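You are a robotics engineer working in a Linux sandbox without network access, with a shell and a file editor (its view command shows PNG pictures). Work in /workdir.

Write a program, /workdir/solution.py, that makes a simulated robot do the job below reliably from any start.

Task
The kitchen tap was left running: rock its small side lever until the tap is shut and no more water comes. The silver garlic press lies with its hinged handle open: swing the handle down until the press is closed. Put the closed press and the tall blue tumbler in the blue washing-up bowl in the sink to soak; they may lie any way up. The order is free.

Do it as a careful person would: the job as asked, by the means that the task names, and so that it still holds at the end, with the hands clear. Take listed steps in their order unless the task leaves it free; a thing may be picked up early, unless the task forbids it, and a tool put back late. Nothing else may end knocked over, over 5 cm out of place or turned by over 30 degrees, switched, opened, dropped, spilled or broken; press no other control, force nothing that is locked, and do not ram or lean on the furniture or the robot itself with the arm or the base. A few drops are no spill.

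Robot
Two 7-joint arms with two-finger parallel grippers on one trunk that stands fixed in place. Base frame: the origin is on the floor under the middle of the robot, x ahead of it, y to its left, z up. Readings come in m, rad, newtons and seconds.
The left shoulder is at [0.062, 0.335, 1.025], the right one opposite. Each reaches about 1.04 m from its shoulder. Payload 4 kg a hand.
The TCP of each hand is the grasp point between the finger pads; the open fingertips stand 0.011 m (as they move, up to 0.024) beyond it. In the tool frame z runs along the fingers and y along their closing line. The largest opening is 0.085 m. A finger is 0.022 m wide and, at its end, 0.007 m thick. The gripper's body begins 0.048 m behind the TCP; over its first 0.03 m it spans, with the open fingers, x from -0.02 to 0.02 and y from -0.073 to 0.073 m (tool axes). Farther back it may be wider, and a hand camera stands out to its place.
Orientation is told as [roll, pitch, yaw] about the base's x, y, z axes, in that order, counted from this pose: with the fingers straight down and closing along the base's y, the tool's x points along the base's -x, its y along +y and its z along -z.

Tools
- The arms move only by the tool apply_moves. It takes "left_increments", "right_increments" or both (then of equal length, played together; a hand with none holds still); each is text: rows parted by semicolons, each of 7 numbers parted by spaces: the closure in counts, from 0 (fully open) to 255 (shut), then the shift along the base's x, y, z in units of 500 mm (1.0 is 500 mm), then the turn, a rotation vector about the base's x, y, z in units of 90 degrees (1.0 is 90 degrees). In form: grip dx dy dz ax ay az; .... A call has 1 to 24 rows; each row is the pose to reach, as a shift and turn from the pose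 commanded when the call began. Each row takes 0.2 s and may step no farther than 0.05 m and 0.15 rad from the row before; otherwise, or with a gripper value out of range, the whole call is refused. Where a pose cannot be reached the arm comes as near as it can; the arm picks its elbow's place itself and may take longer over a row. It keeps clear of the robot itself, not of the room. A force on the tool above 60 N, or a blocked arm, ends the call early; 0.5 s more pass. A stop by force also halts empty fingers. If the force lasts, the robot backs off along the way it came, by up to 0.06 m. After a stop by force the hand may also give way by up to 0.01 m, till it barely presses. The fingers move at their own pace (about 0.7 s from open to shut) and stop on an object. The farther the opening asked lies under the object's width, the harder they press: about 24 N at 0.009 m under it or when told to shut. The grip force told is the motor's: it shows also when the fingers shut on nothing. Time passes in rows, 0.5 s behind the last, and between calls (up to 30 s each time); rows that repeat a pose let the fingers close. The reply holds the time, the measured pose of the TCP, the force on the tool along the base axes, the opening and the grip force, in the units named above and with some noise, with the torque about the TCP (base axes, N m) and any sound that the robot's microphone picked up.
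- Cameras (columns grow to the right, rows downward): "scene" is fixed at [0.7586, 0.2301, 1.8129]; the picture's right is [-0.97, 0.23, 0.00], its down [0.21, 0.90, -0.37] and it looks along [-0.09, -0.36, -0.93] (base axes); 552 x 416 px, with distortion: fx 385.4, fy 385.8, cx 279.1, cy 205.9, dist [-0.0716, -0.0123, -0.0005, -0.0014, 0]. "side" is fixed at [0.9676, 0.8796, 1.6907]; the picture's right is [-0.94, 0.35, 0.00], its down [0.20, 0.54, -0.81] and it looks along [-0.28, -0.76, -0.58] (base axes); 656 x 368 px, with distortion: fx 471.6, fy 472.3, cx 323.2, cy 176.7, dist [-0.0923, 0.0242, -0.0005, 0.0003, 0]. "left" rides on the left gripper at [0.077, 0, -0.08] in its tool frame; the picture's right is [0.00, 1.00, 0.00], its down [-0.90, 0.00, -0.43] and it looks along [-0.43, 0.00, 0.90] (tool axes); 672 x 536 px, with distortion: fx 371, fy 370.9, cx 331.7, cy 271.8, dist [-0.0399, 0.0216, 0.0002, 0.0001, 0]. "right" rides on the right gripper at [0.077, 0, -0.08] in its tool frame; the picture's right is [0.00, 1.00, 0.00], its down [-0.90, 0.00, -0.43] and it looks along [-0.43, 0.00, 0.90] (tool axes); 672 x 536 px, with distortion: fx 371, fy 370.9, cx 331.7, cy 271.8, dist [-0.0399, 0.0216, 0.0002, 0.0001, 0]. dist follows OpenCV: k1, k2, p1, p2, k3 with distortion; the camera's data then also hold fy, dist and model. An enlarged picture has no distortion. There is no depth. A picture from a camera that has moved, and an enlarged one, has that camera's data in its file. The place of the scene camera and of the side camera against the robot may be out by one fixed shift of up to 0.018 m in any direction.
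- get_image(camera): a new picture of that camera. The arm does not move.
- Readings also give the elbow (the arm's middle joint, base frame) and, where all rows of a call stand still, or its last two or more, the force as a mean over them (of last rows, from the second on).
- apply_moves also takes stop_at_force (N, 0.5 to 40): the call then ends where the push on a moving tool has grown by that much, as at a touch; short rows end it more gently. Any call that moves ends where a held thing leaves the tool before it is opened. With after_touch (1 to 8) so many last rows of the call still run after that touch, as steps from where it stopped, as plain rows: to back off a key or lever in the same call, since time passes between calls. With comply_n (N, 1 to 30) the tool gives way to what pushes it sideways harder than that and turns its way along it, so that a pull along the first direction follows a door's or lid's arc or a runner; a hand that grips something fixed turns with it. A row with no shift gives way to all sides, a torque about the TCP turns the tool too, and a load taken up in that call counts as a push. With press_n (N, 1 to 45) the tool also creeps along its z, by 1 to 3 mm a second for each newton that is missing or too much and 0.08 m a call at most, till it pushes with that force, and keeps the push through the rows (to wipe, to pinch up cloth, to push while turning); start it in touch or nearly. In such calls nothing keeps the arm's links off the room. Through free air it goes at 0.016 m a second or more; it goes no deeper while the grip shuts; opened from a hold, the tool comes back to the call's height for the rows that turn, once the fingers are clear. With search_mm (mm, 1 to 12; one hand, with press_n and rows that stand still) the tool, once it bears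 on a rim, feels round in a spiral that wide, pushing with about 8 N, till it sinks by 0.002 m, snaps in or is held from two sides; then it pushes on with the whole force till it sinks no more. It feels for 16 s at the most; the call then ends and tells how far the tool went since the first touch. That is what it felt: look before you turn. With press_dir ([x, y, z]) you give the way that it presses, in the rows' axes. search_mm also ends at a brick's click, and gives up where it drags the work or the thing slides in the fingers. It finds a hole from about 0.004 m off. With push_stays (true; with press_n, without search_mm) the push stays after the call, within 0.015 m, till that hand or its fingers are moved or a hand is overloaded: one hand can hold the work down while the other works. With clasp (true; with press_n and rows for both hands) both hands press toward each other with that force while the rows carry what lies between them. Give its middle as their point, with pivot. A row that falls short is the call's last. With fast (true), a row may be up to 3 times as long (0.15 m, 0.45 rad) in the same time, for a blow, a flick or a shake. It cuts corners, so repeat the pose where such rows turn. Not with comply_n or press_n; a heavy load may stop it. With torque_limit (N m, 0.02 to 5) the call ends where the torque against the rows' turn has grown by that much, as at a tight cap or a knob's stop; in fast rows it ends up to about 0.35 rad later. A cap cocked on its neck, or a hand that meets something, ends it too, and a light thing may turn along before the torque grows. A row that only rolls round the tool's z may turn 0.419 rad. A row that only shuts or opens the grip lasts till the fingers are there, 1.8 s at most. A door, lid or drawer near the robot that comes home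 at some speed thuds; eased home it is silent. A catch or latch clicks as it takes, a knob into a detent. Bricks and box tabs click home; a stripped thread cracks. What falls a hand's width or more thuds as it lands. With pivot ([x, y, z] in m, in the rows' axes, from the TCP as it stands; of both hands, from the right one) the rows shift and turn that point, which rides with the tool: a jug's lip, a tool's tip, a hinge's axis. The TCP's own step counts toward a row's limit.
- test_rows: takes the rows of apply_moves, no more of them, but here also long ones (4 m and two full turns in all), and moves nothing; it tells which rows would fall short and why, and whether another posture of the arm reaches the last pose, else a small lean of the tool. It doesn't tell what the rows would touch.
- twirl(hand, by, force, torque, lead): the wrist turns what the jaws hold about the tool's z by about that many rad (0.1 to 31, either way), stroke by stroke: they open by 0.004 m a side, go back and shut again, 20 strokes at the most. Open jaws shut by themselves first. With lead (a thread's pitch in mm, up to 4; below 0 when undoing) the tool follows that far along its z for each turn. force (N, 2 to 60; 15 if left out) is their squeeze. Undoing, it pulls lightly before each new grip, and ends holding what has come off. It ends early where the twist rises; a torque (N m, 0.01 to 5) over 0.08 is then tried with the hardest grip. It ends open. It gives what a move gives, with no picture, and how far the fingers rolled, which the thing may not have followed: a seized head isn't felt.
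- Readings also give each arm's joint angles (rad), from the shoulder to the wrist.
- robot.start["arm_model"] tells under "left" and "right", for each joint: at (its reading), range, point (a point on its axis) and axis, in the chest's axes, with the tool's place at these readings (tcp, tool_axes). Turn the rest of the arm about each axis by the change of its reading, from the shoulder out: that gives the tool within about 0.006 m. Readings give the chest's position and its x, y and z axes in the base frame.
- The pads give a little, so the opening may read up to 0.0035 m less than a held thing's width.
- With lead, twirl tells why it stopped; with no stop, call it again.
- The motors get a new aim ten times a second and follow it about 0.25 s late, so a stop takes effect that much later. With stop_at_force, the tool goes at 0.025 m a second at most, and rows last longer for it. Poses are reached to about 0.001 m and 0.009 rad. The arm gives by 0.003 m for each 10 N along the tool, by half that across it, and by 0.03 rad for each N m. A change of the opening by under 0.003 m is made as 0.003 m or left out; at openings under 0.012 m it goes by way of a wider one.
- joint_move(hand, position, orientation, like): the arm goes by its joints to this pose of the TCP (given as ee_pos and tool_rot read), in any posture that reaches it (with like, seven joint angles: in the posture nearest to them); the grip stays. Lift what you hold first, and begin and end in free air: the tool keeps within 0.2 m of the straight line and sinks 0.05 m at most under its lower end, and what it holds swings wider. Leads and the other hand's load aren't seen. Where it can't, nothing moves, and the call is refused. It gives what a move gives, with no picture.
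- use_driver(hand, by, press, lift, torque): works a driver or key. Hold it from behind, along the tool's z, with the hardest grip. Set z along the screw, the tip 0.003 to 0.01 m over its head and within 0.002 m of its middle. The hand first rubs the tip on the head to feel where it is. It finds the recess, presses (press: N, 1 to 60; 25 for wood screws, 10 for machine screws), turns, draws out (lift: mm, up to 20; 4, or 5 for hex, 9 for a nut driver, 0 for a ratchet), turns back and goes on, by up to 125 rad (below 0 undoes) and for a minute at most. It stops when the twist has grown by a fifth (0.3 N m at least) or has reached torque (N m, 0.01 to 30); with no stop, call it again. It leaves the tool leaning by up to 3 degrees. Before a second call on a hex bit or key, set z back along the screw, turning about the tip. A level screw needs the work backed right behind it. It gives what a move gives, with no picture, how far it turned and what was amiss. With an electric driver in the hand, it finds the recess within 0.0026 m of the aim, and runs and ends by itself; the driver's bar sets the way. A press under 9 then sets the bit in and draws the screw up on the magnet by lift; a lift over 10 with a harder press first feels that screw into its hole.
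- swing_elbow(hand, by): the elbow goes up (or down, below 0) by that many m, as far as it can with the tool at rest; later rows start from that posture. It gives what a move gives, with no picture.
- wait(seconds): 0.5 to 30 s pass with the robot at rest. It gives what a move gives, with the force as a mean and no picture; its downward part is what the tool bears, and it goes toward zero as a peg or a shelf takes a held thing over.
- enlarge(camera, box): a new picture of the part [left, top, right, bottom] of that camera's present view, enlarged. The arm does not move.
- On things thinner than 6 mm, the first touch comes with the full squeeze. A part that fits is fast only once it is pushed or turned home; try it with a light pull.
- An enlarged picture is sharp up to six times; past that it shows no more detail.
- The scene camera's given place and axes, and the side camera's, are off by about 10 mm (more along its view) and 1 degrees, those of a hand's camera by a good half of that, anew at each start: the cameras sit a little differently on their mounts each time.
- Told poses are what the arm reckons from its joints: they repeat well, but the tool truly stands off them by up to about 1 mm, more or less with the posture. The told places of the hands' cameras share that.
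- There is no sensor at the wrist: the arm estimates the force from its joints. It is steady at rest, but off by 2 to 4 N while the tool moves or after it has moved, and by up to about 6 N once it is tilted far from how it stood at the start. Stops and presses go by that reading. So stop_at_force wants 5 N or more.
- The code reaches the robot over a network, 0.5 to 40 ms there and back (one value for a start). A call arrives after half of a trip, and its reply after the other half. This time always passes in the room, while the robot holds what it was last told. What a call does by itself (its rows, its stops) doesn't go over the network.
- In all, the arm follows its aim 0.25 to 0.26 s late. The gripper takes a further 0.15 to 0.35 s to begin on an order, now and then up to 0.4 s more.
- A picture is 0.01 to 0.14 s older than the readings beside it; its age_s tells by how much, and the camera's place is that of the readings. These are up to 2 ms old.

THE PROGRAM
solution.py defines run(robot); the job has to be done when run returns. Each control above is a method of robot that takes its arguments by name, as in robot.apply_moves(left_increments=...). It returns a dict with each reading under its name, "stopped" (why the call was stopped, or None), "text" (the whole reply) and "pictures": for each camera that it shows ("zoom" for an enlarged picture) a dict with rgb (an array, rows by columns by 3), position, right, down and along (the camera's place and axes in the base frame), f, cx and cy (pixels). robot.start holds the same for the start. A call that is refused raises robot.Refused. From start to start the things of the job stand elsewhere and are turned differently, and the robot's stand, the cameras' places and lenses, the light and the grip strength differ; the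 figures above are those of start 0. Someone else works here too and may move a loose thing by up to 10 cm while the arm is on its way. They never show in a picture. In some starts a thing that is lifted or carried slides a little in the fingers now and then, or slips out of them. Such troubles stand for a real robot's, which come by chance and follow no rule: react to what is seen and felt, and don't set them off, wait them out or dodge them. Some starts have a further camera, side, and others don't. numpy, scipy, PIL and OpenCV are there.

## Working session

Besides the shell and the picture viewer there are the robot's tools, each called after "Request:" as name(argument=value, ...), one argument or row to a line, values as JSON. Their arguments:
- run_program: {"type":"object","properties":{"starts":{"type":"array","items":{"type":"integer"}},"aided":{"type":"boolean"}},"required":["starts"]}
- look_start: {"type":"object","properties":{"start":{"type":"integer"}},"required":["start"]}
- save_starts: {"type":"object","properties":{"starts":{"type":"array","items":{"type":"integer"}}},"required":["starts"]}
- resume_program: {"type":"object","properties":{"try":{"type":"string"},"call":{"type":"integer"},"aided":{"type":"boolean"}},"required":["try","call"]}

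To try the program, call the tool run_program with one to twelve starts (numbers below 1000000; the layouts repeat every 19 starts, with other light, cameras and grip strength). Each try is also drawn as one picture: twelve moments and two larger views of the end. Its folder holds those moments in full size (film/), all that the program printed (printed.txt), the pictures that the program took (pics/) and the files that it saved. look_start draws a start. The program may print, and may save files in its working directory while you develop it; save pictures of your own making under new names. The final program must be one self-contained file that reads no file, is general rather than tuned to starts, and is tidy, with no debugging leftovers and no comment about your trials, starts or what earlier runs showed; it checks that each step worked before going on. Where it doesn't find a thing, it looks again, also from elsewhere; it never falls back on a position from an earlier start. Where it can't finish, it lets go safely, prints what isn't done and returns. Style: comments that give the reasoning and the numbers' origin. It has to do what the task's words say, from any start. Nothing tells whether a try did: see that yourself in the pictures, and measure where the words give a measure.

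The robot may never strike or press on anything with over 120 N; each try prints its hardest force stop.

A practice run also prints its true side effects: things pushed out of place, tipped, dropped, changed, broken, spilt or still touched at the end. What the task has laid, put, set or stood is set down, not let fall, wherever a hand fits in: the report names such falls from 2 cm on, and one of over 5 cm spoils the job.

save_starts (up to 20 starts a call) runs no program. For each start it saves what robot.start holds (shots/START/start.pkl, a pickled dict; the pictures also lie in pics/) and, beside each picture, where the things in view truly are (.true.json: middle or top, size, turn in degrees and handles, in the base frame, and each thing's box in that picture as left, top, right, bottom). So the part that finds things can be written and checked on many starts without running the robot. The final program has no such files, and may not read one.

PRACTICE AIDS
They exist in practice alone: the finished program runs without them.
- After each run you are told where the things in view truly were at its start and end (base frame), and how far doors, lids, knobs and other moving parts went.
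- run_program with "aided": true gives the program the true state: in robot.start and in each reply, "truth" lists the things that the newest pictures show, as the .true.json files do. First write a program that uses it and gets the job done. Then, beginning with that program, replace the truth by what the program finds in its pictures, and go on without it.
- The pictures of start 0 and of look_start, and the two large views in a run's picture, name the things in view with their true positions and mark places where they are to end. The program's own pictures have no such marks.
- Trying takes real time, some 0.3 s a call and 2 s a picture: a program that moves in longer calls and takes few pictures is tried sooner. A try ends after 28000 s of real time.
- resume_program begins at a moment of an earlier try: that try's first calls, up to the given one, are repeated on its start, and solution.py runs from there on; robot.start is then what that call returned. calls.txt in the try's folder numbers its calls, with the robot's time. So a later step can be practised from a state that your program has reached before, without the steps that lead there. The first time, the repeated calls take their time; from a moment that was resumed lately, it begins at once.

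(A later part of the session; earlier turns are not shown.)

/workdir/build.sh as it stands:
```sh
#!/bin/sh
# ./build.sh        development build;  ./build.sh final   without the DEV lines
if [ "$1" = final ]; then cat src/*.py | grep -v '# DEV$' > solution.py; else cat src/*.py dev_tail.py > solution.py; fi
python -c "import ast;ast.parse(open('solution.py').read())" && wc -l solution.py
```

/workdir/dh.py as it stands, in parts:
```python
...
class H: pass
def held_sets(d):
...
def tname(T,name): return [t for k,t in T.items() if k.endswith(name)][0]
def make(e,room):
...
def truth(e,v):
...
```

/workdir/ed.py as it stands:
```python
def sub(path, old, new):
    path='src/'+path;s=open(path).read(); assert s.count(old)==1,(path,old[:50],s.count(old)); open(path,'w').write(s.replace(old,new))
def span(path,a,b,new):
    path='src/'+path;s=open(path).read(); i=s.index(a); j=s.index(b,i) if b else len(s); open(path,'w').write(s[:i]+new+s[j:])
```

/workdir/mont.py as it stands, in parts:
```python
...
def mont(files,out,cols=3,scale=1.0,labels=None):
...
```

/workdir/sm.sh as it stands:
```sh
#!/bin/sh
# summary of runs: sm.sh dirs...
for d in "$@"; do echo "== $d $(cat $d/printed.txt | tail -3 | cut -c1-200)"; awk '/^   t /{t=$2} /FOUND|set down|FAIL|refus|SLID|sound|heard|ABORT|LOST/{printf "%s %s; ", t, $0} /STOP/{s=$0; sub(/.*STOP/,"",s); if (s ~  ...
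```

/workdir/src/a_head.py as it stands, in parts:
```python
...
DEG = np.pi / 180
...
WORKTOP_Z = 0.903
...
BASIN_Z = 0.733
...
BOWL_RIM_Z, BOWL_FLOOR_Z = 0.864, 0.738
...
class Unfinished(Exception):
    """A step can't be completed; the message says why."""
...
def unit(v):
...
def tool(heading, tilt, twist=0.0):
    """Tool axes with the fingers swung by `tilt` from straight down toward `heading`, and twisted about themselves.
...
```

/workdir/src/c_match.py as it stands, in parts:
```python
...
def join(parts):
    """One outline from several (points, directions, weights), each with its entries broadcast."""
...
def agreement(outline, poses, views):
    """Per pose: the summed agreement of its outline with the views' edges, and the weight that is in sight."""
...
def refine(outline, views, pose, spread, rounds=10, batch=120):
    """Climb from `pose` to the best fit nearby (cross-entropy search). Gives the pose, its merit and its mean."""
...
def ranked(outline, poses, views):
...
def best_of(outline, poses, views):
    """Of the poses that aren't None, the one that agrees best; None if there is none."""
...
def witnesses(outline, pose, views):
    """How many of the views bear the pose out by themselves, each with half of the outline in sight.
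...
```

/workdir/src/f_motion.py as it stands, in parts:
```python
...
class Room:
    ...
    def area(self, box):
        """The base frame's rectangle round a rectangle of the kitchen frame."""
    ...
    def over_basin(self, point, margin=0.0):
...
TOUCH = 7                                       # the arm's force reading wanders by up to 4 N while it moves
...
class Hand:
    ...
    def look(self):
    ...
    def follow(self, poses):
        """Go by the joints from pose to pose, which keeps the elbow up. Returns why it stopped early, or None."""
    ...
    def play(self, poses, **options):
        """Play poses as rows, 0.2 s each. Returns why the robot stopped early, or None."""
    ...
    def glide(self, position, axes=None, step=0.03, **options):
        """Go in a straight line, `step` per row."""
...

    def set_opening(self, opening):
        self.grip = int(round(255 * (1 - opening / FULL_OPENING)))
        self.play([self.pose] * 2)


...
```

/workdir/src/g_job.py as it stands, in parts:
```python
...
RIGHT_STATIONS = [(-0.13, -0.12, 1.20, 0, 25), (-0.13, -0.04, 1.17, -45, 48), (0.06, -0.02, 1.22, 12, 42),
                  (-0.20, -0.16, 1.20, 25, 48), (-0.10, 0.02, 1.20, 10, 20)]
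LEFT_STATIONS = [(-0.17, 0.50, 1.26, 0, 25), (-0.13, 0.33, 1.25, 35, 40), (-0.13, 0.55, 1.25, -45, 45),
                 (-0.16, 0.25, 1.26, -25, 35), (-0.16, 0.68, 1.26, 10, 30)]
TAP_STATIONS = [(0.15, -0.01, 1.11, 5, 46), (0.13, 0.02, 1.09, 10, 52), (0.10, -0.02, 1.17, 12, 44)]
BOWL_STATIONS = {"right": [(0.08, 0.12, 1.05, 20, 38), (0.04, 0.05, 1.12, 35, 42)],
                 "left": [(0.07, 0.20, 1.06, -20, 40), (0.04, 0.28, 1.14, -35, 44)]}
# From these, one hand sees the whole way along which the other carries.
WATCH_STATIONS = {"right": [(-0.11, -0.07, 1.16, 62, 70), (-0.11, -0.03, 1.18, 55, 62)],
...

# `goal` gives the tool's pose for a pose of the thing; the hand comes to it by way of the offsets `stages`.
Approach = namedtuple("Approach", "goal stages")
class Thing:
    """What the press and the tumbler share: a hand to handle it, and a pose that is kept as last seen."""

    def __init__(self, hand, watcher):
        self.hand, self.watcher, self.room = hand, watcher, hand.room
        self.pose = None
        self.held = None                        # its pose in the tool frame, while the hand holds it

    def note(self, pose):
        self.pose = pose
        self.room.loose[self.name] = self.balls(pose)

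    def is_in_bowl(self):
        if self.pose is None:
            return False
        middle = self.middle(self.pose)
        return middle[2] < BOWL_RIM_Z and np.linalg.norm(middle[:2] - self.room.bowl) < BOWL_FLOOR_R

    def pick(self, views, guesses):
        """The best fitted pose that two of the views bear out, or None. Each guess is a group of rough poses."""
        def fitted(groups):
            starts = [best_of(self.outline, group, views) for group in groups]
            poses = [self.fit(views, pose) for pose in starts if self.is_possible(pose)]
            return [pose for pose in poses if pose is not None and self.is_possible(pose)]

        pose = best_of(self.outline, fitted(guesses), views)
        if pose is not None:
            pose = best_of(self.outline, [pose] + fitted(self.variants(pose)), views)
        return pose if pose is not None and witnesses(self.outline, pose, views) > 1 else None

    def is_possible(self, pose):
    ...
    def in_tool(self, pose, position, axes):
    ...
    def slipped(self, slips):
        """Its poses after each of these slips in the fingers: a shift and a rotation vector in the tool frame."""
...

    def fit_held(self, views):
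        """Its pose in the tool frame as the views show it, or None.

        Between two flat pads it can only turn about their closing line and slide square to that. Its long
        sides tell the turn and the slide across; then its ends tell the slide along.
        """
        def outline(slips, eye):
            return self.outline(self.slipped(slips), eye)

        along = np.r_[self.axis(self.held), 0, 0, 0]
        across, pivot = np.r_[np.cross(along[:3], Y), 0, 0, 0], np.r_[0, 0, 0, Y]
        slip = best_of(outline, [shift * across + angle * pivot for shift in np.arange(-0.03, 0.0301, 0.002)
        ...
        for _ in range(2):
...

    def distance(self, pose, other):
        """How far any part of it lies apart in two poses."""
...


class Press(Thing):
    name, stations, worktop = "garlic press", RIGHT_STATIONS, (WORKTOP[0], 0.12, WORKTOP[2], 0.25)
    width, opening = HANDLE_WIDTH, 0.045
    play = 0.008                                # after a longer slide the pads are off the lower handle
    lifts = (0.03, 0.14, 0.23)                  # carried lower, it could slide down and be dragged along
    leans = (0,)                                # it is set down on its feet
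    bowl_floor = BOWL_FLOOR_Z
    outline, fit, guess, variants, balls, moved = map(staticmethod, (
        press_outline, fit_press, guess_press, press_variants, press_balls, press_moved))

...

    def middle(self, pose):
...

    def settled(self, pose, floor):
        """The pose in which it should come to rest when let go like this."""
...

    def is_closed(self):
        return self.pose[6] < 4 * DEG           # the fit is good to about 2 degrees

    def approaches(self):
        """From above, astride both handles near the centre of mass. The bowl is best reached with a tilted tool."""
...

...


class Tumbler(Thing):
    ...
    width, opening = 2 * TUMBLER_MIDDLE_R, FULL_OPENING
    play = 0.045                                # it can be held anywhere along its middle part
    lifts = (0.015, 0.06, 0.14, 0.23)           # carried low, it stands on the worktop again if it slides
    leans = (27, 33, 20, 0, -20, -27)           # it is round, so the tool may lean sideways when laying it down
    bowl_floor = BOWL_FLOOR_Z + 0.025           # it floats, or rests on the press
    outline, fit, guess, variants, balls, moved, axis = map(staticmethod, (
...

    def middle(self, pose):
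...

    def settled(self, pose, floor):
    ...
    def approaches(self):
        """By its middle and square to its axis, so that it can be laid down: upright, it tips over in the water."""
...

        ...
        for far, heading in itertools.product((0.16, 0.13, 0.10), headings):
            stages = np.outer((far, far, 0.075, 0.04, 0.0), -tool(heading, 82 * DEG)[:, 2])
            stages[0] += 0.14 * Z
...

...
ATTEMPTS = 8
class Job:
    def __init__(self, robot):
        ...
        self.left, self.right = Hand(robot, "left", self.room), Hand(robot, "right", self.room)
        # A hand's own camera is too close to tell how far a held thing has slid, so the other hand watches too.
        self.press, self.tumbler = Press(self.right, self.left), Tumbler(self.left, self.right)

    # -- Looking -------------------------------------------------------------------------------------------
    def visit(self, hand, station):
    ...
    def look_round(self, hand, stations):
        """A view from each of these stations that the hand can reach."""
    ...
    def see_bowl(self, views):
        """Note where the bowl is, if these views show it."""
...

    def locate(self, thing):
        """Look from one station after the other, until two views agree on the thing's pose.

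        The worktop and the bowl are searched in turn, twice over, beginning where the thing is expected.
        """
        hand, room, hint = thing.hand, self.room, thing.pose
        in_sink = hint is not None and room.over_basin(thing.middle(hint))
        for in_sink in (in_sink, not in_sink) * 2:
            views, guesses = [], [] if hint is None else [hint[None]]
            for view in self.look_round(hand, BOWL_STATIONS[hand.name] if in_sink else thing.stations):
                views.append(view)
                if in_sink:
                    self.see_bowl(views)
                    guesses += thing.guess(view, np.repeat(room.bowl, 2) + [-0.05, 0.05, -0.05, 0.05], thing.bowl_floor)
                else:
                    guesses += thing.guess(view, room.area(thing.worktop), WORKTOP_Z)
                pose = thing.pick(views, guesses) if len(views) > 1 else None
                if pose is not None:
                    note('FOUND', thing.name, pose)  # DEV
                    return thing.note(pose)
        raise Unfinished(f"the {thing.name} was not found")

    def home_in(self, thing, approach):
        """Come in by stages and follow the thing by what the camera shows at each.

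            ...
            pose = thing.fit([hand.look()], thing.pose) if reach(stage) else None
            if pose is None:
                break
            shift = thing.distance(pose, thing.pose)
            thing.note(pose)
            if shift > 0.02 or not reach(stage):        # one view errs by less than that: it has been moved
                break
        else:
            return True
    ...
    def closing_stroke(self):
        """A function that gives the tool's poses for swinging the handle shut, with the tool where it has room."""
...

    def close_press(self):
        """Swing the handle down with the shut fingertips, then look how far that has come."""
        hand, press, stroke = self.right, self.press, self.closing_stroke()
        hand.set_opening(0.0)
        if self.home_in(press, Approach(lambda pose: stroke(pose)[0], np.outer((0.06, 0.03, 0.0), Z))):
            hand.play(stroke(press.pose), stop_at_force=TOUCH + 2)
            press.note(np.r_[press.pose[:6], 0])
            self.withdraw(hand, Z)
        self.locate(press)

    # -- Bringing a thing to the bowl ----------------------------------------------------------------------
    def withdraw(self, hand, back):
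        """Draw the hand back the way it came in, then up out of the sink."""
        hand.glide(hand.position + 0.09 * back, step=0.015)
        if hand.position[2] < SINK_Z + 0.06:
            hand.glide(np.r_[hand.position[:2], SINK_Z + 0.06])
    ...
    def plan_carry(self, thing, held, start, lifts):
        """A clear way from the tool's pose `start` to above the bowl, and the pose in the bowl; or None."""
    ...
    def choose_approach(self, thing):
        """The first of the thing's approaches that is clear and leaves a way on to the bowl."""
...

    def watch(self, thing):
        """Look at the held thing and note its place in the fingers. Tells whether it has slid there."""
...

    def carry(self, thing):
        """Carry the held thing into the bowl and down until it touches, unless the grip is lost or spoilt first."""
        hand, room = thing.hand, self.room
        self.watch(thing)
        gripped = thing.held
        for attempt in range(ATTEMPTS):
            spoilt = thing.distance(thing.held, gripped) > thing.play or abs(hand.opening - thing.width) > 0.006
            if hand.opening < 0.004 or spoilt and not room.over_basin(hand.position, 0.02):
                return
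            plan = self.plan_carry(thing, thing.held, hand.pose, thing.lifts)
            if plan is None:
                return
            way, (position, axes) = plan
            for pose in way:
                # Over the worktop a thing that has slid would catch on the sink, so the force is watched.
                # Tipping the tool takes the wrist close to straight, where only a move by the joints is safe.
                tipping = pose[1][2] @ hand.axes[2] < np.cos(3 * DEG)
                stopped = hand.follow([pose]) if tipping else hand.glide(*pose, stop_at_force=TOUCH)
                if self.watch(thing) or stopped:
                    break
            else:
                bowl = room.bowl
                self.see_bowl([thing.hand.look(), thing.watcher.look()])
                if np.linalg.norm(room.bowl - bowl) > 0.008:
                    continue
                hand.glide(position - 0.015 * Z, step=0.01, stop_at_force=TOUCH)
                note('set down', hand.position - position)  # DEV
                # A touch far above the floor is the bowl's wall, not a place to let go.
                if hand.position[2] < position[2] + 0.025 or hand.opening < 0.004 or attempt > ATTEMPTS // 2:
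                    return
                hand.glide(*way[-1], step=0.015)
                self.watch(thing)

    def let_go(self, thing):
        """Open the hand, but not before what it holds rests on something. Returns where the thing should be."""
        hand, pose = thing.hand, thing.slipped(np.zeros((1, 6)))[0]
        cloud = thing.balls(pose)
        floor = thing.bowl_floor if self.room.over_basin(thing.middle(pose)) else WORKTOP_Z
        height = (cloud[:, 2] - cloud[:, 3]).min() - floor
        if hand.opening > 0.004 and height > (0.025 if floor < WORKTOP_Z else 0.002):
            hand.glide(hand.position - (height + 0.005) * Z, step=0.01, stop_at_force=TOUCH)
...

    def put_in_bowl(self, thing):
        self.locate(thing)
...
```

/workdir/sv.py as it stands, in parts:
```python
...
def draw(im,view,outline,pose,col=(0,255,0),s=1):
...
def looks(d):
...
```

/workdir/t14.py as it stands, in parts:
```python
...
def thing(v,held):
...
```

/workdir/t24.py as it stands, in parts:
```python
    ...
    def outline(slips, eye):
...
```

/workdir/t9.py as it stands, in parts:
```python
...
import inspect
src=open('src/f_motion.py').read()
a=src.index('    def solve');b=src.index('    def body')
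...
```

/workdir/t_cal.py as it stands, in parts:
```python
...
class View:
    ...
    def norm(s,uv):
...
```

```bash
cd /workdir && cat > t25.py <<'EOF'
from dh import *
for d in sys.argv[2:]:
    E,room=held_sets(d)
    for e in E:
        if e['name']!=sys.argv[1]: continue
        e["pose"][6:]=0;t=make(e,room);g0=None;row=[]
        for v,w,i in e['pairs']:
            t.hand.pose=(v.tcp,v.tool);vs=[v] if e['name']=='press' else [v,w]
            ol=lambda s,eye:t.outline(t.slipped(s),eye)
            if g0 is None:
                s=refine(ol,vs,np.zeros(6),(.001,.001,.001,.01,.01,.01))[0];t.held=g0=t.in_tool(t.slipped(s[None])[0],*t.hand.pose)
            m=[np.divide(*agreement(ol,np.zeros((1,6)),[x]))[0] for x in vs]
            m2=refine(ol,vs,np.zeros(6),(.0003,.0003,.0003,.002,.002,.002),rounds=3,batch=40)[2]
            off=np.linalg.norm(truth(e,v)[0])*1000
            row.append('%s>%.2f%s'%('/'.join('%.2f'%x for x in m),m2,'(%d)'%off if off>3 else ''))
        print(d[9:],' '.join(row).replace('0.','.'))
EOF
python t25.py press runs/018_start{2,6,9,11} ; python t25.py tumbler runs/018_start{2,6,9,11,13,14}
```

```text
start2 .61>.61 .51>.53 .53>.57 .44>.59
start2 .86>.86 -.12>.36(23) .10>.31(22) .10>.35(23)
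start2 .75>.75 .42>.69 .65>.72 .53>.58 .41>.62 .61>.78 .69>.85 .84>.87
start6 .78>.78 .70>.75
start6 .77>.77 .65>.70
start6 .81>.81 .60>.65 .63>.72 .64>.73 .65>.70 .61>.70 .70>.88 .62>.85 .70>.79
start9 .83>.83 .68>.71 .63>.72 .70>.71 .82>.84 .57>.62 .82>.87 .86>.90 .81>.89 .79>.84
start11 .98>.98 .28>.39(33)
start11 .99>.98 .70>.93 .64>.87 .29>.61(6)
start11 .91>.91 .80>.97 .88>.96 .85>.93 .90>.95 .87>.91
start2 .68/.75>.73 .44/.69>.67 .53/.74>.72 .50/.70>.72 .54/.65>.70 .56/.72>.71 .44/.74>.73 .32/.70>.66 .33/.79>.72 .24/.70>.67 .16/.54>.51 .31/.45>.50
start6 1.02/.73>.80 .90/.74>.81 1.00/.76>.83 .89/.79>.82 .89/.81>.86 .79/.82>.89 .90/.71>.77 .89/.69>.75 .78/.69>.76 .64/.76>.81 .54/.67>.72 .59/.57>.68 .32/.51>.64
start9 .99/.81>.85 .79/.79>.82 .88/.78>.82 .86/.81>.84 .92/.76>.84 .80/.75>.84 .92/.72>.80 .96/.72>.80 .86/.71>.77 .55/.76>.85 .26/.59>.78 .44/.49>.65 .31/.53>.65
start11 .68/.84>.80 .61/.84>.81 .61/.75>.72 .55/.83>.80 .58/.80>.77 .49/.80>.80 .43/.73>.76 .46/.69>.73 .27/.62>.69 .24/.64>.74 .11/.61>.70 .22/.55>.50 .22/.30>.42
start13 .99/.41>.56 .11/.26>.31(7) .09/.27>.32(8) .16/.20>.25(8) .26/.24>.29(7) .25/.20>.28(8) .22/.09>.20(8) .15/.19>.27(11) .20/.19>.25(11) .13/.22>.28(12) .24/.20>.31(11) .15/.17>.22(12) .21/.08>.19(11) .21/.10>.22(12) .21/.21>.31(12) .03/.29>.25(13) .06/.30>.26(13) .03/.37>.38(13) .09/.17>.24(13) .07/.24>.44(13) .10/.19>.30(13) .08/.21>.34(13) .12/.19>.22(12) .08/.16>.20(12)
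start14 .75/.86>.84 .64/.78>.78 .74/.80>.80 .76/.88>.86 .72/.83>.81 .77/.79>.82 .77/.75>.79 .65/.71>.74 .66/.75>.75 .48/.72>.75 .32/.56>.57 .30/.60>.60
```

```bash
cd /workdir && cat > t26.py <<'EOF'
from dh import *
E,room=held_sets('runs/018_start13');e=E[0];t=make(e,room);ims=[]
for j in (0,1,7,22):
    v,w,i=e['pairs'][j];t.hand.pose=(v.tcp,v.tool);p=t.slipped(np.zeros((1,6)))[0]
    print(i,tname(v.T,'tumbler'),tname(w.T,'tumbler')['centre'],p)
    ims+=[draw(bgr(w),w,t.outline,p)]
v=e['pairs'][0][0];t.hand.pose=(v.tcp,v.tool)
ims+=[draw(bgr(v),v,t.outline,t.slipped(np.zeros((1,6)))[0])]
mont(ims,'view/s.png',3,.9)
EOF
python t26.py; grep -n "frame\|tumbler" runs/018_start13/log.txt | head -20 | cut -c1-150
```

```text
49 {'name': 'tall tumbler', 'centre': [0.511, 0.446, 1.003], 'size': [0.07, 0.071, 0.2], 'yaw': 125.0, 'tilt': 0, 'foot_top_z': [0.903, 1.103]} [0.511, 0.446, 1.003] [ 0.5089  0.4487  1.003  -0.4103  0.    ]
51 {'name': 'tall tumbler', 'centre': [0.51, 0.447, 1.011], 'size': [0.07, 0.071, 0.2], 'yaw': 125.0, 'tilt': 6, 'foot_top_z': [0.907, 1.115]} [0.51, 0.447, 1.011] [ 0.5085  0.4486  1.0189 -0.4103  0.    ]
63 {'name': 'tall tumbler', 'centre': [0.741, 0.081, 1.014], 'size': [0.07, 0.071, 0.2], 'yaw': 99.0, 'tilt': 5, 'foot_top_z': [0.91, 1.117]} [0.741, 0.081, 1.014] [0.7427 0.0781 1.0235 2.8248 0.0033]
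93 {'name': 'tall tumbler', 'centre': [0.76, 0.076, 0.927], 'size': [0.07, 0.071, 0.2], 'yaw': 128.0, 'tilt': 72, 'foot_top_z': [0.853, 1.001]} [0.76, 0.076, 0.927] [ 0.7624  0.0657  0.9261 -1.7342  1.2654]
5:LOOK 0 r | tap 14.0 | handle 59.9 | press [0.588, -0.334, 0.916] 20.0 0 | bowl [0.785, 0.065, 0.798] 180.0 0 | tumbler [0.511, 0.446, 1.003] 125.0 0
10:frame [ 0.6665 -0.0747  0.0112] [ 0.6404 -0.0978 -0.0033] 0.94
23:fit tumbler [0.5109 0.4463 1.003  0.     0.    ] 252 0.84 0.97
24:fit tumbler [0.5109 0.4463 1.003  0.     0.    ] 252 0.84 0.97
25:fit tumbler [0.633  0.6741 0.935  4.738  1.5411] 115 0.39 0.0
26:fit tumbler [0.5109 0.4463 1.003  0.     0.    ] 252 0.84 0.97
27:fit tumbler [0.633  0.6702 0.935  1.5544 1.5411] 115 0.4 0.0
28:fit tumbler [0.5683 0.428  0.935  1.6069 1.5411] 110 0.39 0.2
29:FOUND tumbler [0.5109 0.4463 1.003  0.     0.    ]
245:fit tumbler [0.5106 0.4464 1.003  0.     0.    ] 254 0.85 0.98
246:fit tumbler [0.5108 0.4462 1.003  0.     0.    ] 254 0.85 0.98
247:fit tumbler [0.5107 0.4464 1.003  0.     0.    ] 254 0.85 0.97
248:fit tumbler [0.6327 0.6771 0.935  4.7354 1.5411] 120 0.42 0.0
249:fit tumbler [0.5109 0.4489 1.003  0.     0.    ] 255 0.85 1.0
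250:fit tumbler [0.6329 0.6728 0.935  1.548  1.5411] 113 0.39 0.0
251:fit tumbler [0.5679 0.4964 0.935  1.5973 1.5411] 121 0.43 0.23
252:FOUND tumbler [0.5109 0.4489 1.003  0.     0.    ]
257:fit tumbler [0.5104 0.4477 1.003  0.     0.    ] 138 0.9 1.0
260:fit tumbler [0.51   0.4479 1.003  0.     0.    ] 131 0.86 1.0
263:fit tumbler [0.5095 0.4483 1.003  0.     0.    ] 112 0.91 0.98
```

View /workdir/view/s.png

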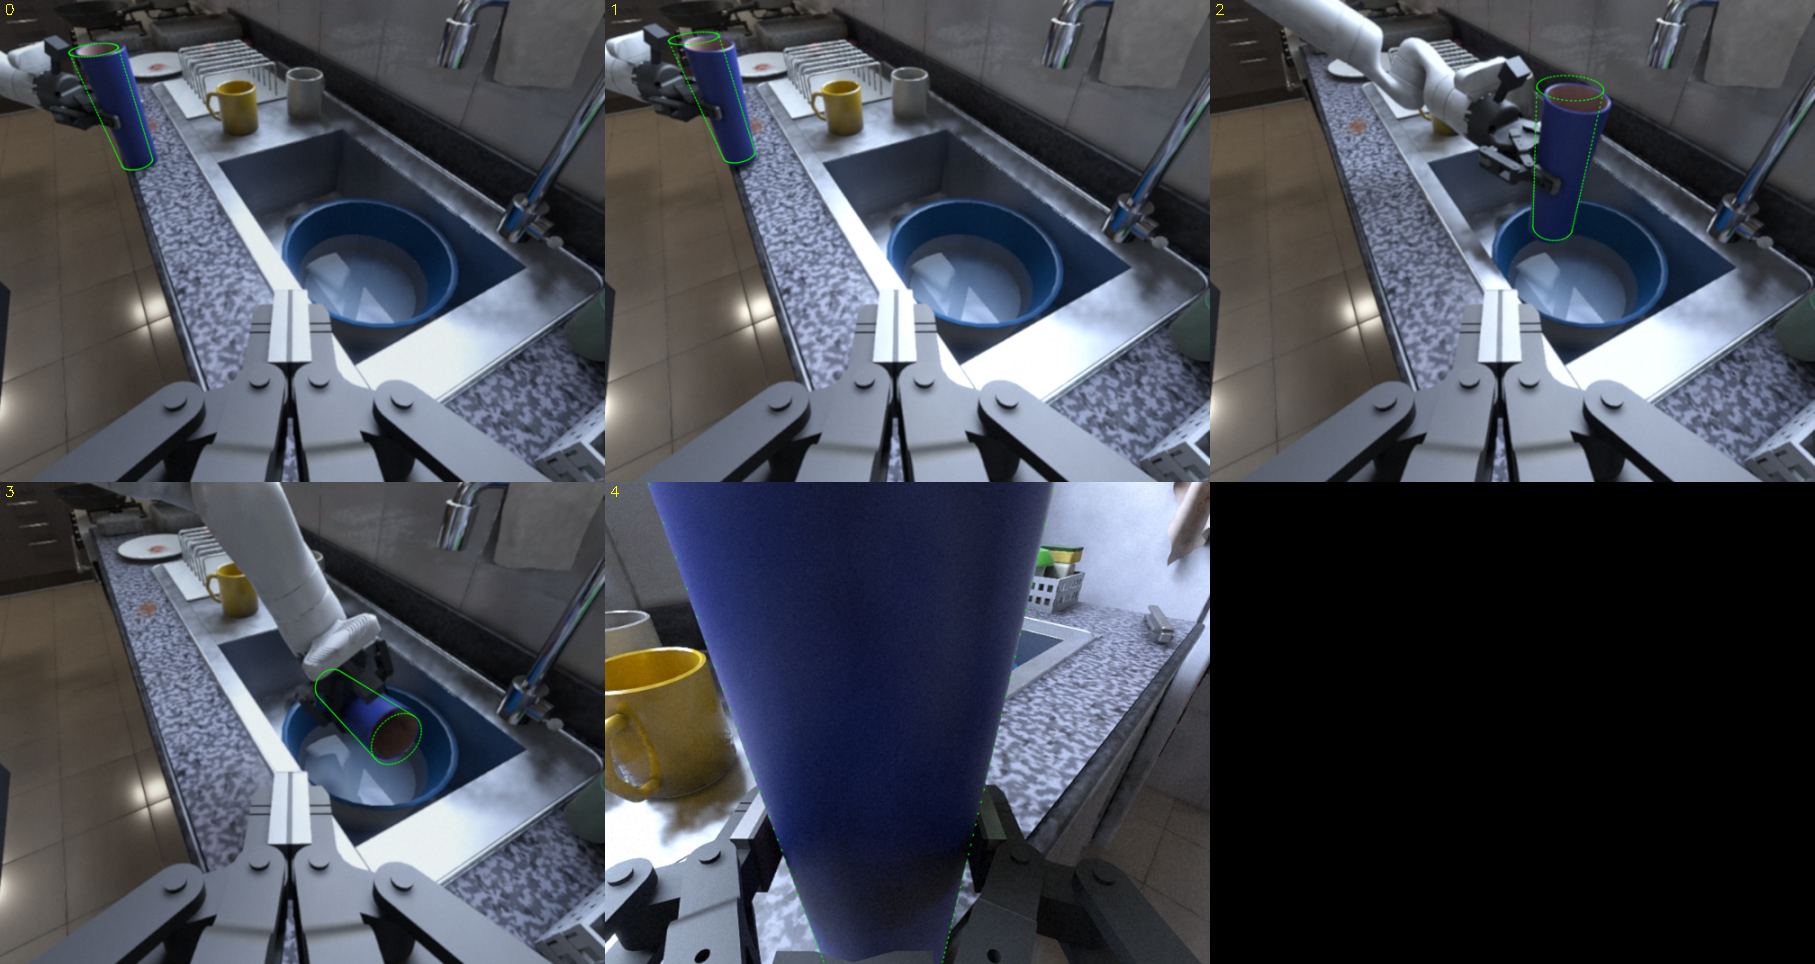

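```bash
cd /workdir && cat > t27.py <<'EOF'
from dh import *
for s in (13,2,6,9,11,14):
    E,room=held_sets(f'runs/018_start{s}');e=[e for e in E if e['name']=='tumbler'][0]
    v,w,i=e['pairs'][0];T=tname(w.T,'tumbler');p=np.r_[T['centre'],0,0]
    r=refine(tumbler_outline,[w],p,(.004,.004,.003,.5,.02))
    b=tname(w.T,'bowl')['centre'];rb=refine(bowl_outline,[w],b[:2],(.004,.004))
    rs=refine(sink_outline,[w],room.pose,(.004,.004,.005))
    print(s,T['tilt'],'mean at truth %.2f'%np.divide(*agreement(tumbler_outline,p[None],[w]))[0],(r[0]-p)[:3]*1000,r[0][4]/DEG,'%.2f'%r[2],'bowl',(rb[0]-b[:2])*1000,'sink',(rs[0]-room.pose)*1000)
    print('   ',pickle.load(open(f'runs/018_start{s}/looks.pkl','rb'))['mounts']['right']*1000, w.dist, w.focal)
EOF
python t27.py
```

```text
13 0 mean at truth 0.44 [ 7.0442 -7.0012  2.9128] 2.544354671039563 0.81 bowl [ 0.7903 -6.1897] sink [ 0.6867 -1.8811 -7.5464]
    [ 1.4584  0.944   4.0348  0.8561 12.9334  5.5406] [-0.0399  0.0216  0.0002  0.0001  0.    ] [371.  370.9]
2 0 mean at truth 0.79 [-0.2896  3.1954 -0.7287] 0.2315630582066539 0.82 bowl [-1.9789 -1.265 ] sink [-1.5195 -0.2088 -0.752 ]
    [-2.7398 -2.0803 14.04   13.0232 -7.7444  9.4165] [-0.0399  0.0216  0.0002  0.0001  0.    ] [371.  370.9]
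6 0 mean at truth 0.69 [0.2506 0.025  1.5929] 2.4925657584345027 0.79 bowl [-3.7096 -2.1612] sink [ 1.7138 -1.3333  0.8001]
    [ 1.8958  4.4534 13.8156 -1.9255  1.6488  0.824 ] [-0.0399  0.0216  0.0002  0.0001  0.    ] [371.  370.9]
9 0 mean at truth 0.77 [-0.7271  1.5767  1.0526] 0.3257678436793051 0.82 bowl [-4.5315 -2.0754] sink [0.0309 0.2534 4.2971]
    [-1.5129 -4.2382  7.4899  4.9478  2.5533  4.7416] [-0.0399  0.0216  0.0002  0.0001  0.    ] [371.  370.9]
11 0 mean at truth 0.76 [1.021  1.5837 0.7084] 0.9306987663488561 0.85 bowl [-1.8763 -2.9187] sink [-0.1186  0.2973 -2.2022]
    [ 2.1887  4.9094  5.2033 15.2153  9.1278 -5.3789] [-0.0399  0.0216  0.0002  0.0001  0.    ] [371.  370.9]
14 0 mean at truth 0.82 [ 0.0279 -0.1676 -0.483 ] 0.7025588109369817 0.86 bowl [-3.8176 -3.2327] sink [ -2.2086   0.6243 -10.8899]
    [ 3.8499  5.2828 -2.0323  0.2028 -2.9064 -0.6015] [-0.0399  0.0216  0.0002  0.0001  0.    ] [371.  370.9]
```

```bash
cd /workdir && cp -r src src_v3 && cat > e1.py <<'EOF'
from ed import *
span('g_job.py','    def __init__(self, hand, watcher):','    def note(self, pose):','''    def __init__(self, hand, *watchers):
        self.hand, self.watchers, self.room = hand, watchers, hand.room
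        self.pose = None
        self.held = None                        # its pose in the tool frame, while the hand holds it

''')
span('g_job.py','    def pick(self, views, guesses):','        def fitted(groups):','''    def pick(self, views, guesses):
        """The best fitted pose that two of the views bear out, or None. Each guess is a group of rough poses."""
''')
sub('g_job.py','''        if pose is not None:
            pose = best_of(self.outline, [pose] + fitted(self.variants(pose)), views)
        return pose if pose is not None and witnesses(self.outline, pose, views) > 1 else None
''','''        if pose is None:
            return None
        pose = best_of(self.outline, [pose] + fitted(self.variants(pose)), views)
        # Glare on the water spoils some views. Having been laid at that very place counts as one witness.
        expected = self.is_in_bowl() and self.distance(pose, self.pose) < 0.02
        return pose if witnesses(self.outline, pose, views) + expected > 1 else None
''')
span('g_job.py','    def fit_held(self, views):','    def distance(self','''    def held_outline(self, slips, eye):
        return self.outline(self.slipped(slips), eye)

    def fit_slip(self, views, slip, spread):
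        """The best slip within about `spread` of this one, with its merit and its mean agreement."""
        return refine(self.held_outline, views, slip, spread * np.array([1, 1, 1, 10, 10, 10]), rounds=6, batch=60)

    def note_slip(self, slip):
        self.held = self.in_tool(self.slipped(slip[None])[0], *self.hand.pose)

    def look_in_hand(self):
        return [hand.look() for hand in (self.hand, *self.watchers)]

    def note_grip(self):
        """Note its place in the fingers, which have drawn it to their middle."""
        self.held = self.in_tool(self.pose, *self.hand.pose)
        self.note_slip(self.fit_slip(self.look_in_hand(), np.zeros(6), 0.001)[0])

    def has_slid(self):
        """Look whether it has slid in the fingers, and if so note where to.

        From so close, wrong poses fit nearly as well as the right one. So another pose is only searched for
        once the noted one fails: that agrees by 0.53 or more while it is true, and by under 0.4 after a slide.
        """
        views = self.look_in_hand()
        before = self.fit_slip(views, np.zeros(6), 0.0003)[2]
        note('held', round(before, 2))  # DEV
        if before > 0.47:
            return False
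        # Between two flat pads it can only turn about their closing line and slide square to that.
        down = np.r_[unit(-self.hand.axes[2] * [1, 0, 1]), 0, 0, 0]
        ways = np.array([down, np.r_[np.cross(down[:3], Y), 0, 0, 0], np.r_[0, 0, 0, Y]])
        slips = np.array([*itertools.product(np.arange(0, self.drop, 0.003), np.arange(-0.009, 0.01, 0.003),
                                             np.arange(-0.6, 0.61, 0.04))]) @ ways
        slip, _, mean = max((self.fit_slip(views, start, 0.001) for start in ranked(self.held_outline, slips, views)[:5]),
                            key=lambda fit: fit[2])
        note('SLID' if mean > max(before + 0.15, 0.5) else 'unsure', slip[:3] * 1000, slip[3:] / DEG, round(mean, 2))  # DEV
        if mean < max(before + 0.15, 0.5):
            return False
        self.note_slip(slip)
        return True

''')
sub('g_job.py','''    play = 0.008                                # after a longer slide the pads are off the lower handle
    lifts = (0.03, 0.14, 0.23)                  # carried lower, it could slide down and be dragged along
''','''    drop, play = 0.03, 0.012                    # slides after which the pads are off it, and off its lower handle
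    lifts = (0.04, 0.14, 0.23)                  # carried lower, it could slide down and be dragged along
''')
sub('g_job.py','''    play = 0.045                                # it can be held anywhere along its middle part
''','''    drop, play = 0.09, 1.0                      # it can be carried on however far it has slid
''')
sub('g_job.py','name, stations, worktop = "garlic press", RIGHT_STATIONS,','name, stations, worktop = "garlic press", PRESS_STATIONS,')
sub('g_job.py','''LEFT_STATIONS = [''','''PRESS_STATIONS = RIGHT_STATIONS[:2] + RIGHT_STATIONS[3:]        # the third looks past the worktop, at the sink
LEFT_STATIONS = [''')
span('g_job.py','# From these, one hand sees','# `goal` gives','''# From these, the right hand sees the whole way along which the left one carries.
WATCH_STATIONS = [(-0.11, -0.07, 1.16, 62, 70), (-0.11, -0.03, 1.18, 55, 62)]

''')
span('g_job.py','    def is_closed(self):','    def approaches(self):','''    def note(self, pose):
        # The fitted angle can be out by several degrees, so only a plain gap counts against what was felt.
        self.felt_shut = self.felt_shut and pose[6] < 12 * DEG
        super().note(np.r_[pose[:6], 0] if self.felt_shut else pose)

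    def is_closed(self):
        return self.felt_shut or self.is_in_bowl() and self.pose[6] < 6 * DEG

''')
sub('g_job.py','''    bowl_floor = BOWL_FLOOR_Z
''','''    bowl_floor = BOWL_FLOOR_Z
    felt_shut = False
''')
sub('g_job.py','''        # A hand's own camera is too close to tell how far a held thing has slid, so the other hand watches too.
        self.press, self.tumbler = Press(self.right, self.left), Tumbler(self.left, self.right)
''','''        # The ends of the held tumbler are out of its own hand's sight, so the other hand watches it too.
        self.press, self.tumbler = Press(self.right), Tumbler(self.left, self.right)
''')
span('g_job.py','    def locate(self, thing):','    def home_in(','''    def locate(self, thing):
        """Look from one station after the other, until the views agree on the thing's pose.

        The worktop and the bowl are searched in turn, twice over, beginning where the thing is expected.
        """
        hand, room, hint = thing.hand, self.room, thing.pose
        in_sink = hint is not None and room.over_basin(thing.middle(hint))
        # Two cameras can both lie in the press's own plane, where it shows no angle; three can't.
        for in_sink, enough in ((in_sink, 3), (not in_sink, 3), (in_sink, 2), (not in_sink, 2)):
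            views, guesses = [], [] if hint is None else [hint[None]]
            for view in self.look_round(hand, BOWL_STATIONS[hand.name] if in_sink else thing.stations):
                views.append(view)
                if in_sink:
                    self.see_bowl(views)
                    guesses += thing.guess(view, np.repeat(room.bowl, 2) + [-0.05, 0.05, -0.05, 0.05], thing.bowl_floor)
                else:
                    guesses += thing.guess(view, room.area(thing.worktop), WORKTOP_Z)
                pose = thing.pick(views, guesses) if len(views) >= enough else None
                if pose is not None:
                    note('FOUND', thing.name, pose)  # DEV
                    return thing.note(pose)
        raise Unfinished(f"the {thing.name} was not found")

''')
span('g_job.py','BOWL_STATIONS = {','# From these, the right','''BOWL_STATIONS = {"right": [(0.08, 0.12, 1.05, 20, 38), (0.04, 0.05, 1.12, 35, 42), (0.05, 0.22, 1.10, 0, 34),
                           (0.0, 0.13, 1.08, 15, 50)],
                 "left": [(0.07, 0.20, 1.06, -20, 40), (0.04, 0.28, 1.14, -35, 44), (0.05, 0.12, 1.10, 0, 34),
                          (0.0, 0.2, 1.08, -15, 50)]}
''')
span('g_job.py','    def close_press(self):','    # -- Bringing','''    def close_press(self):
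        """Swing the handle down with the shut fingertips until it bears on the other one, then look at it."""
        hand, press, stroke = self.right, self.press, self.closing_stroke()
        hand.set_opening(0.0)
        if self.home_in(press, Approach(lambda pose: stroke(pose)[0], np.outer((0.06, 0.03, 0.0), Z))):
            poses = stroke(press.pose)
            stopped = hand.play(poses, stop_at_force=TOUCH + 2)
            # The stroke ends 11 mm below the back of the shut handle; 4 mm above that back would be 2 degrees.
            press.felt_shut = bool(stopped) and hand.position[2] < poses[-1][0][2] + 0.015
            note('FELT', press.felt_shut, round(hand.position[2] - poses[-1][0][2], 4))  # DEV
            press.note(np.r_[press.pose[:6], 0])
            self.withdraw(hand, Z)
        self.locate(press)

''')
span('g_job.py','    def watch(self, thing):','    def put_in_bowl(','''    def carry(self, thing):
        """Carry the held thing down into the bowl. Tells whether it rests there, with the grip still sound."""
        hand, room, gripped, lifts = thing.hand, self.room, thing.held, thing.lifts
        for _ in range(ATTEMPTS):
            spoilt = thing.distance(thing.held, gripped) > thing.play or abs(hand.opening - thing.width) > 0.006
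            if hand.is_empty() or spoilt and not room.over_basin(hand.position, 0.02):
                break
            plan = self.plan_carry(thing, thing.held, hand.pose, lifts)
            if plan is None:
                break
            way, (position, axes) = plan
            for pose in way:
                # Tipping the tool takes the wrist close to straight, where only a move by the joints is safe.
                # That is done over the bowl. Elsewhere a thing that has slid could catch, so it is watched.
                tipping = pose[1][2] @ hand.axes[2] < np.cos(3 * DEG)
                stopped = hand.follow([pose]) if tipping else hand.glide(*pose, stop_at_force=TOUCH)
                if hand.is_empty() or not tipping and thing.has_slid():
                    break
                if stopped:                     # by something unforeseen, so the next way is a higher one
                    lifts = lifts[1:] or lifts
                    break
            else:
                bowl = room.bowl
                self.see_bowl(thing.look_in_hand())
                if np.linalg.norm(room.bowl - bowl) > 0.008:
                    continue
                hand.glide(position - (thing.bowl_floor - BOWL_FLOOR_Z + 0.015) * Z, step=0.01, stop_at_force=TOUCH)
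                note('set down', hand.position - position)  # DEV
                # A touch far above the floor is the bowl's wall, not a place to let go.
                if hand.position[2] < position[2] + 0.03:
                    return not hand.is_empty()
                hand.glide(*way[-1], step=0.015)
                thing.has_slid()
        return False

    def bring(self, thing):
        """One attempt to take the thing and lay it in the bowl. It ends with the thing's pose seen anew."""
        hand, room, approach = thing.hand, self.room, self.choose_approach(thing)
        for watcher in thing.watchers:
            any(self.visit(watcher, station) for station in WATCH_STATIONS)
        hand.set_opening(thing.opening)
        if self.home_in(thing, approach):
            hand.set_opening(0.0)
            if abs(hand.opening - thing.width) < 0.005:
                thing.note_grip()
                if not self.carry(thing):
                    thing.mishandled()
                    self.lower(thing)
                thing.note_release()
            hand.set_opening(thing.opening)
            self.withdraw(hand, -hand.axes[:, 2] if room.over_basin(hand.position) else unit(approach.stages[-2]))
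        self.locate(thing)

    def lower(self, thing):
        """Lower what the hand still holds until it touches, wherever that is: it must not be let fall."""
        hand = thing.hand
        if not hand.is_empty():
            floor = BASIN_Z if self.room.over_basin(hand.position) else WORKTOP_Z
            hand.glide(np.r_[hand.position[:2], floor], step=0.01, stop_at_force=TOUCH)

''')
sub('g_job.py','''    def has_slid(self):''','''    def note_release(self):
        """Note the pose in which it should come to rest from the hand's present place."""
        pose, self.held = self.slipped(np.zeros((1, 6)))[0], None
        self.note(self.settled(pose, self.bowl_floor if self.room.over_basin(self.middle(pose)) else WORKTOP_Z))

    def mishandled(self):
        """Forget what a slip or a fall may have changed."""

    def has_slid(self):''')
sub('g_job.py','''    def is_closed(self):''','''    def mishandled(self):
        self.felt_shut = False

    def is_closed(self):''')
sub('f_motion.py','''    def set_opening(self, opening):''','''    def is_empty(self):
        """For a shut grip: whether the fingers have met."""
        return self.opening < 0.004

    def set_opening(self, opening):''')
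sub('g_job.py','''            stages = np.outer((far, far, 0.075, 0.04, 0.0), -tool(heading, 82 * DEG)[:, 2])''','''            stages = np.outer((far, *np.linspace(far, 0, 6)), -tool(heading, 82 * DEG)[:, 2])''')
sub('g_job.py','''    bowl_floor = BOWL_FLOOR_Z + 0.025           # it floats, or rests on the press''','''    bowl_floor = BOWL_FLOOR_Z + 0.025           # it comes to rest on the press''')
EOF
python e1.py && ./build.sh && cat > t28.py <<'EOF'
from dh import *
import dh
def nt(*a): ROW.append(' '.join(str(x.round().astype(int)) if isinstance(x,np.ndarray) else str(x) for x in a))
Thing.has_slid.__globals__['note']=nt
for d in sys.argv[1:]:
    E,room=held_sets(d)
    for e in E:
        e["pose"][6:]=0;h=H();h.room=room;t=(Press(h) if e['name']=='press' else Tumbler(h,h));t.pose=e['pose'];ROW=[]
        for k,(v,w,i) in enumerate(e['pairs']):
            h.pose=(v.tcp,v.tool);h.axes=v.tool;t.look_in_hand=lambda:[v] if e['name']=='press' else [v,w]
            if k==0: t.note_grip();g0=t.held;ax=v.tool;continue
            if v.tool[2]@ax[2]<.99: break
            t0=time.time()
            if t.has_slid(): ROW.append('true %s est %s d%.0f %.1fs'%((truth(e,v)[0]*1000).round().astype(int),((t.middle(t.held)-t.middle(g0))*1000).round().astype(int),1000*t.distance(t.held,g0),time.time()-t0))
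        print(d[9:],e['name'],re.sub(' +',' ',' '.join(ROW).replace('held 0','')))
EOF
python t28.py runs/018_start{2,6,9,11,13,14}
```

```text
1529 solution.py
start2 press .71 .81 .74
start2 press .5 .46 SLID [-6 0 13] [1 0 0] 0.87 true [-8 0 21] est [-6 0 13] d15 0.3s .77
start2 press .81 .74 .58 .7 .93 .95 .9
start2 tumbler .68 .73 .73 .7 .71 .8
start6 press .76
start6 press .74
start6 press .74 .74 .67 .67 .78 .91 .87 .94
start6 tumbler .81 .83 .83 .86 .9 .77 .75
start9 press .71 .72 .7 .85 .64 .92 .91 .91 .84
start9 tumbler .83 .83 .84 .86 .85 .81 .81
start11 press .44 SLID [-11 -1 22] [ 2 -5 0] 0.89 true [-15 0 30] est [-12 -1 23] d32 0.3s
start11 press .86 .86 .64
start11 press .94 .94 .93 .95 .98
start11 tumbler .81 .73 .8 .77 .81 .74 .82
start13 tumbler .42 SLID [-6 -4 8] [ 1 -8 0] 0.64 true [-8 0 0] est [-6 -4 8] d19 0.7s .65 .66 .65 .67 .63 .34 SLID [-3 0 -8] [-4 3 -1] 0.65 true [-10 0 -5] est [-9 -4 1] d12 0.7s .65
start14 tumbler .78 .8 .87 .82 .84 .8
```

```bash
cd /workdir && python - <<'EOF'
from ed import *
sub('g_job.py','if before > 0.47:','if before > 0.53:')
sub('g_job.py','that agrees by 0.53 or more while it is true, and by under 0.4 after a slide.','that agrees by 0.58 or more while it is true, and by 0.5 at most after a slide.')
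sub('g_job.py',"note('SLID' if mean > max(before + 0.15, 0.5) else","note('SLID' if mean > max(before + 0.15, 0.55) else")
sub('g_job.py',"if mean < max(before + 0.15, 0.5):","if mean < max(before + 0.15, 0.55):")
EOF
sed -i 's/FOUND|set down/FOUND|FELT|unsure|set down/' sm.sh; ./build.sh
```

```text
1529 solution.py
```

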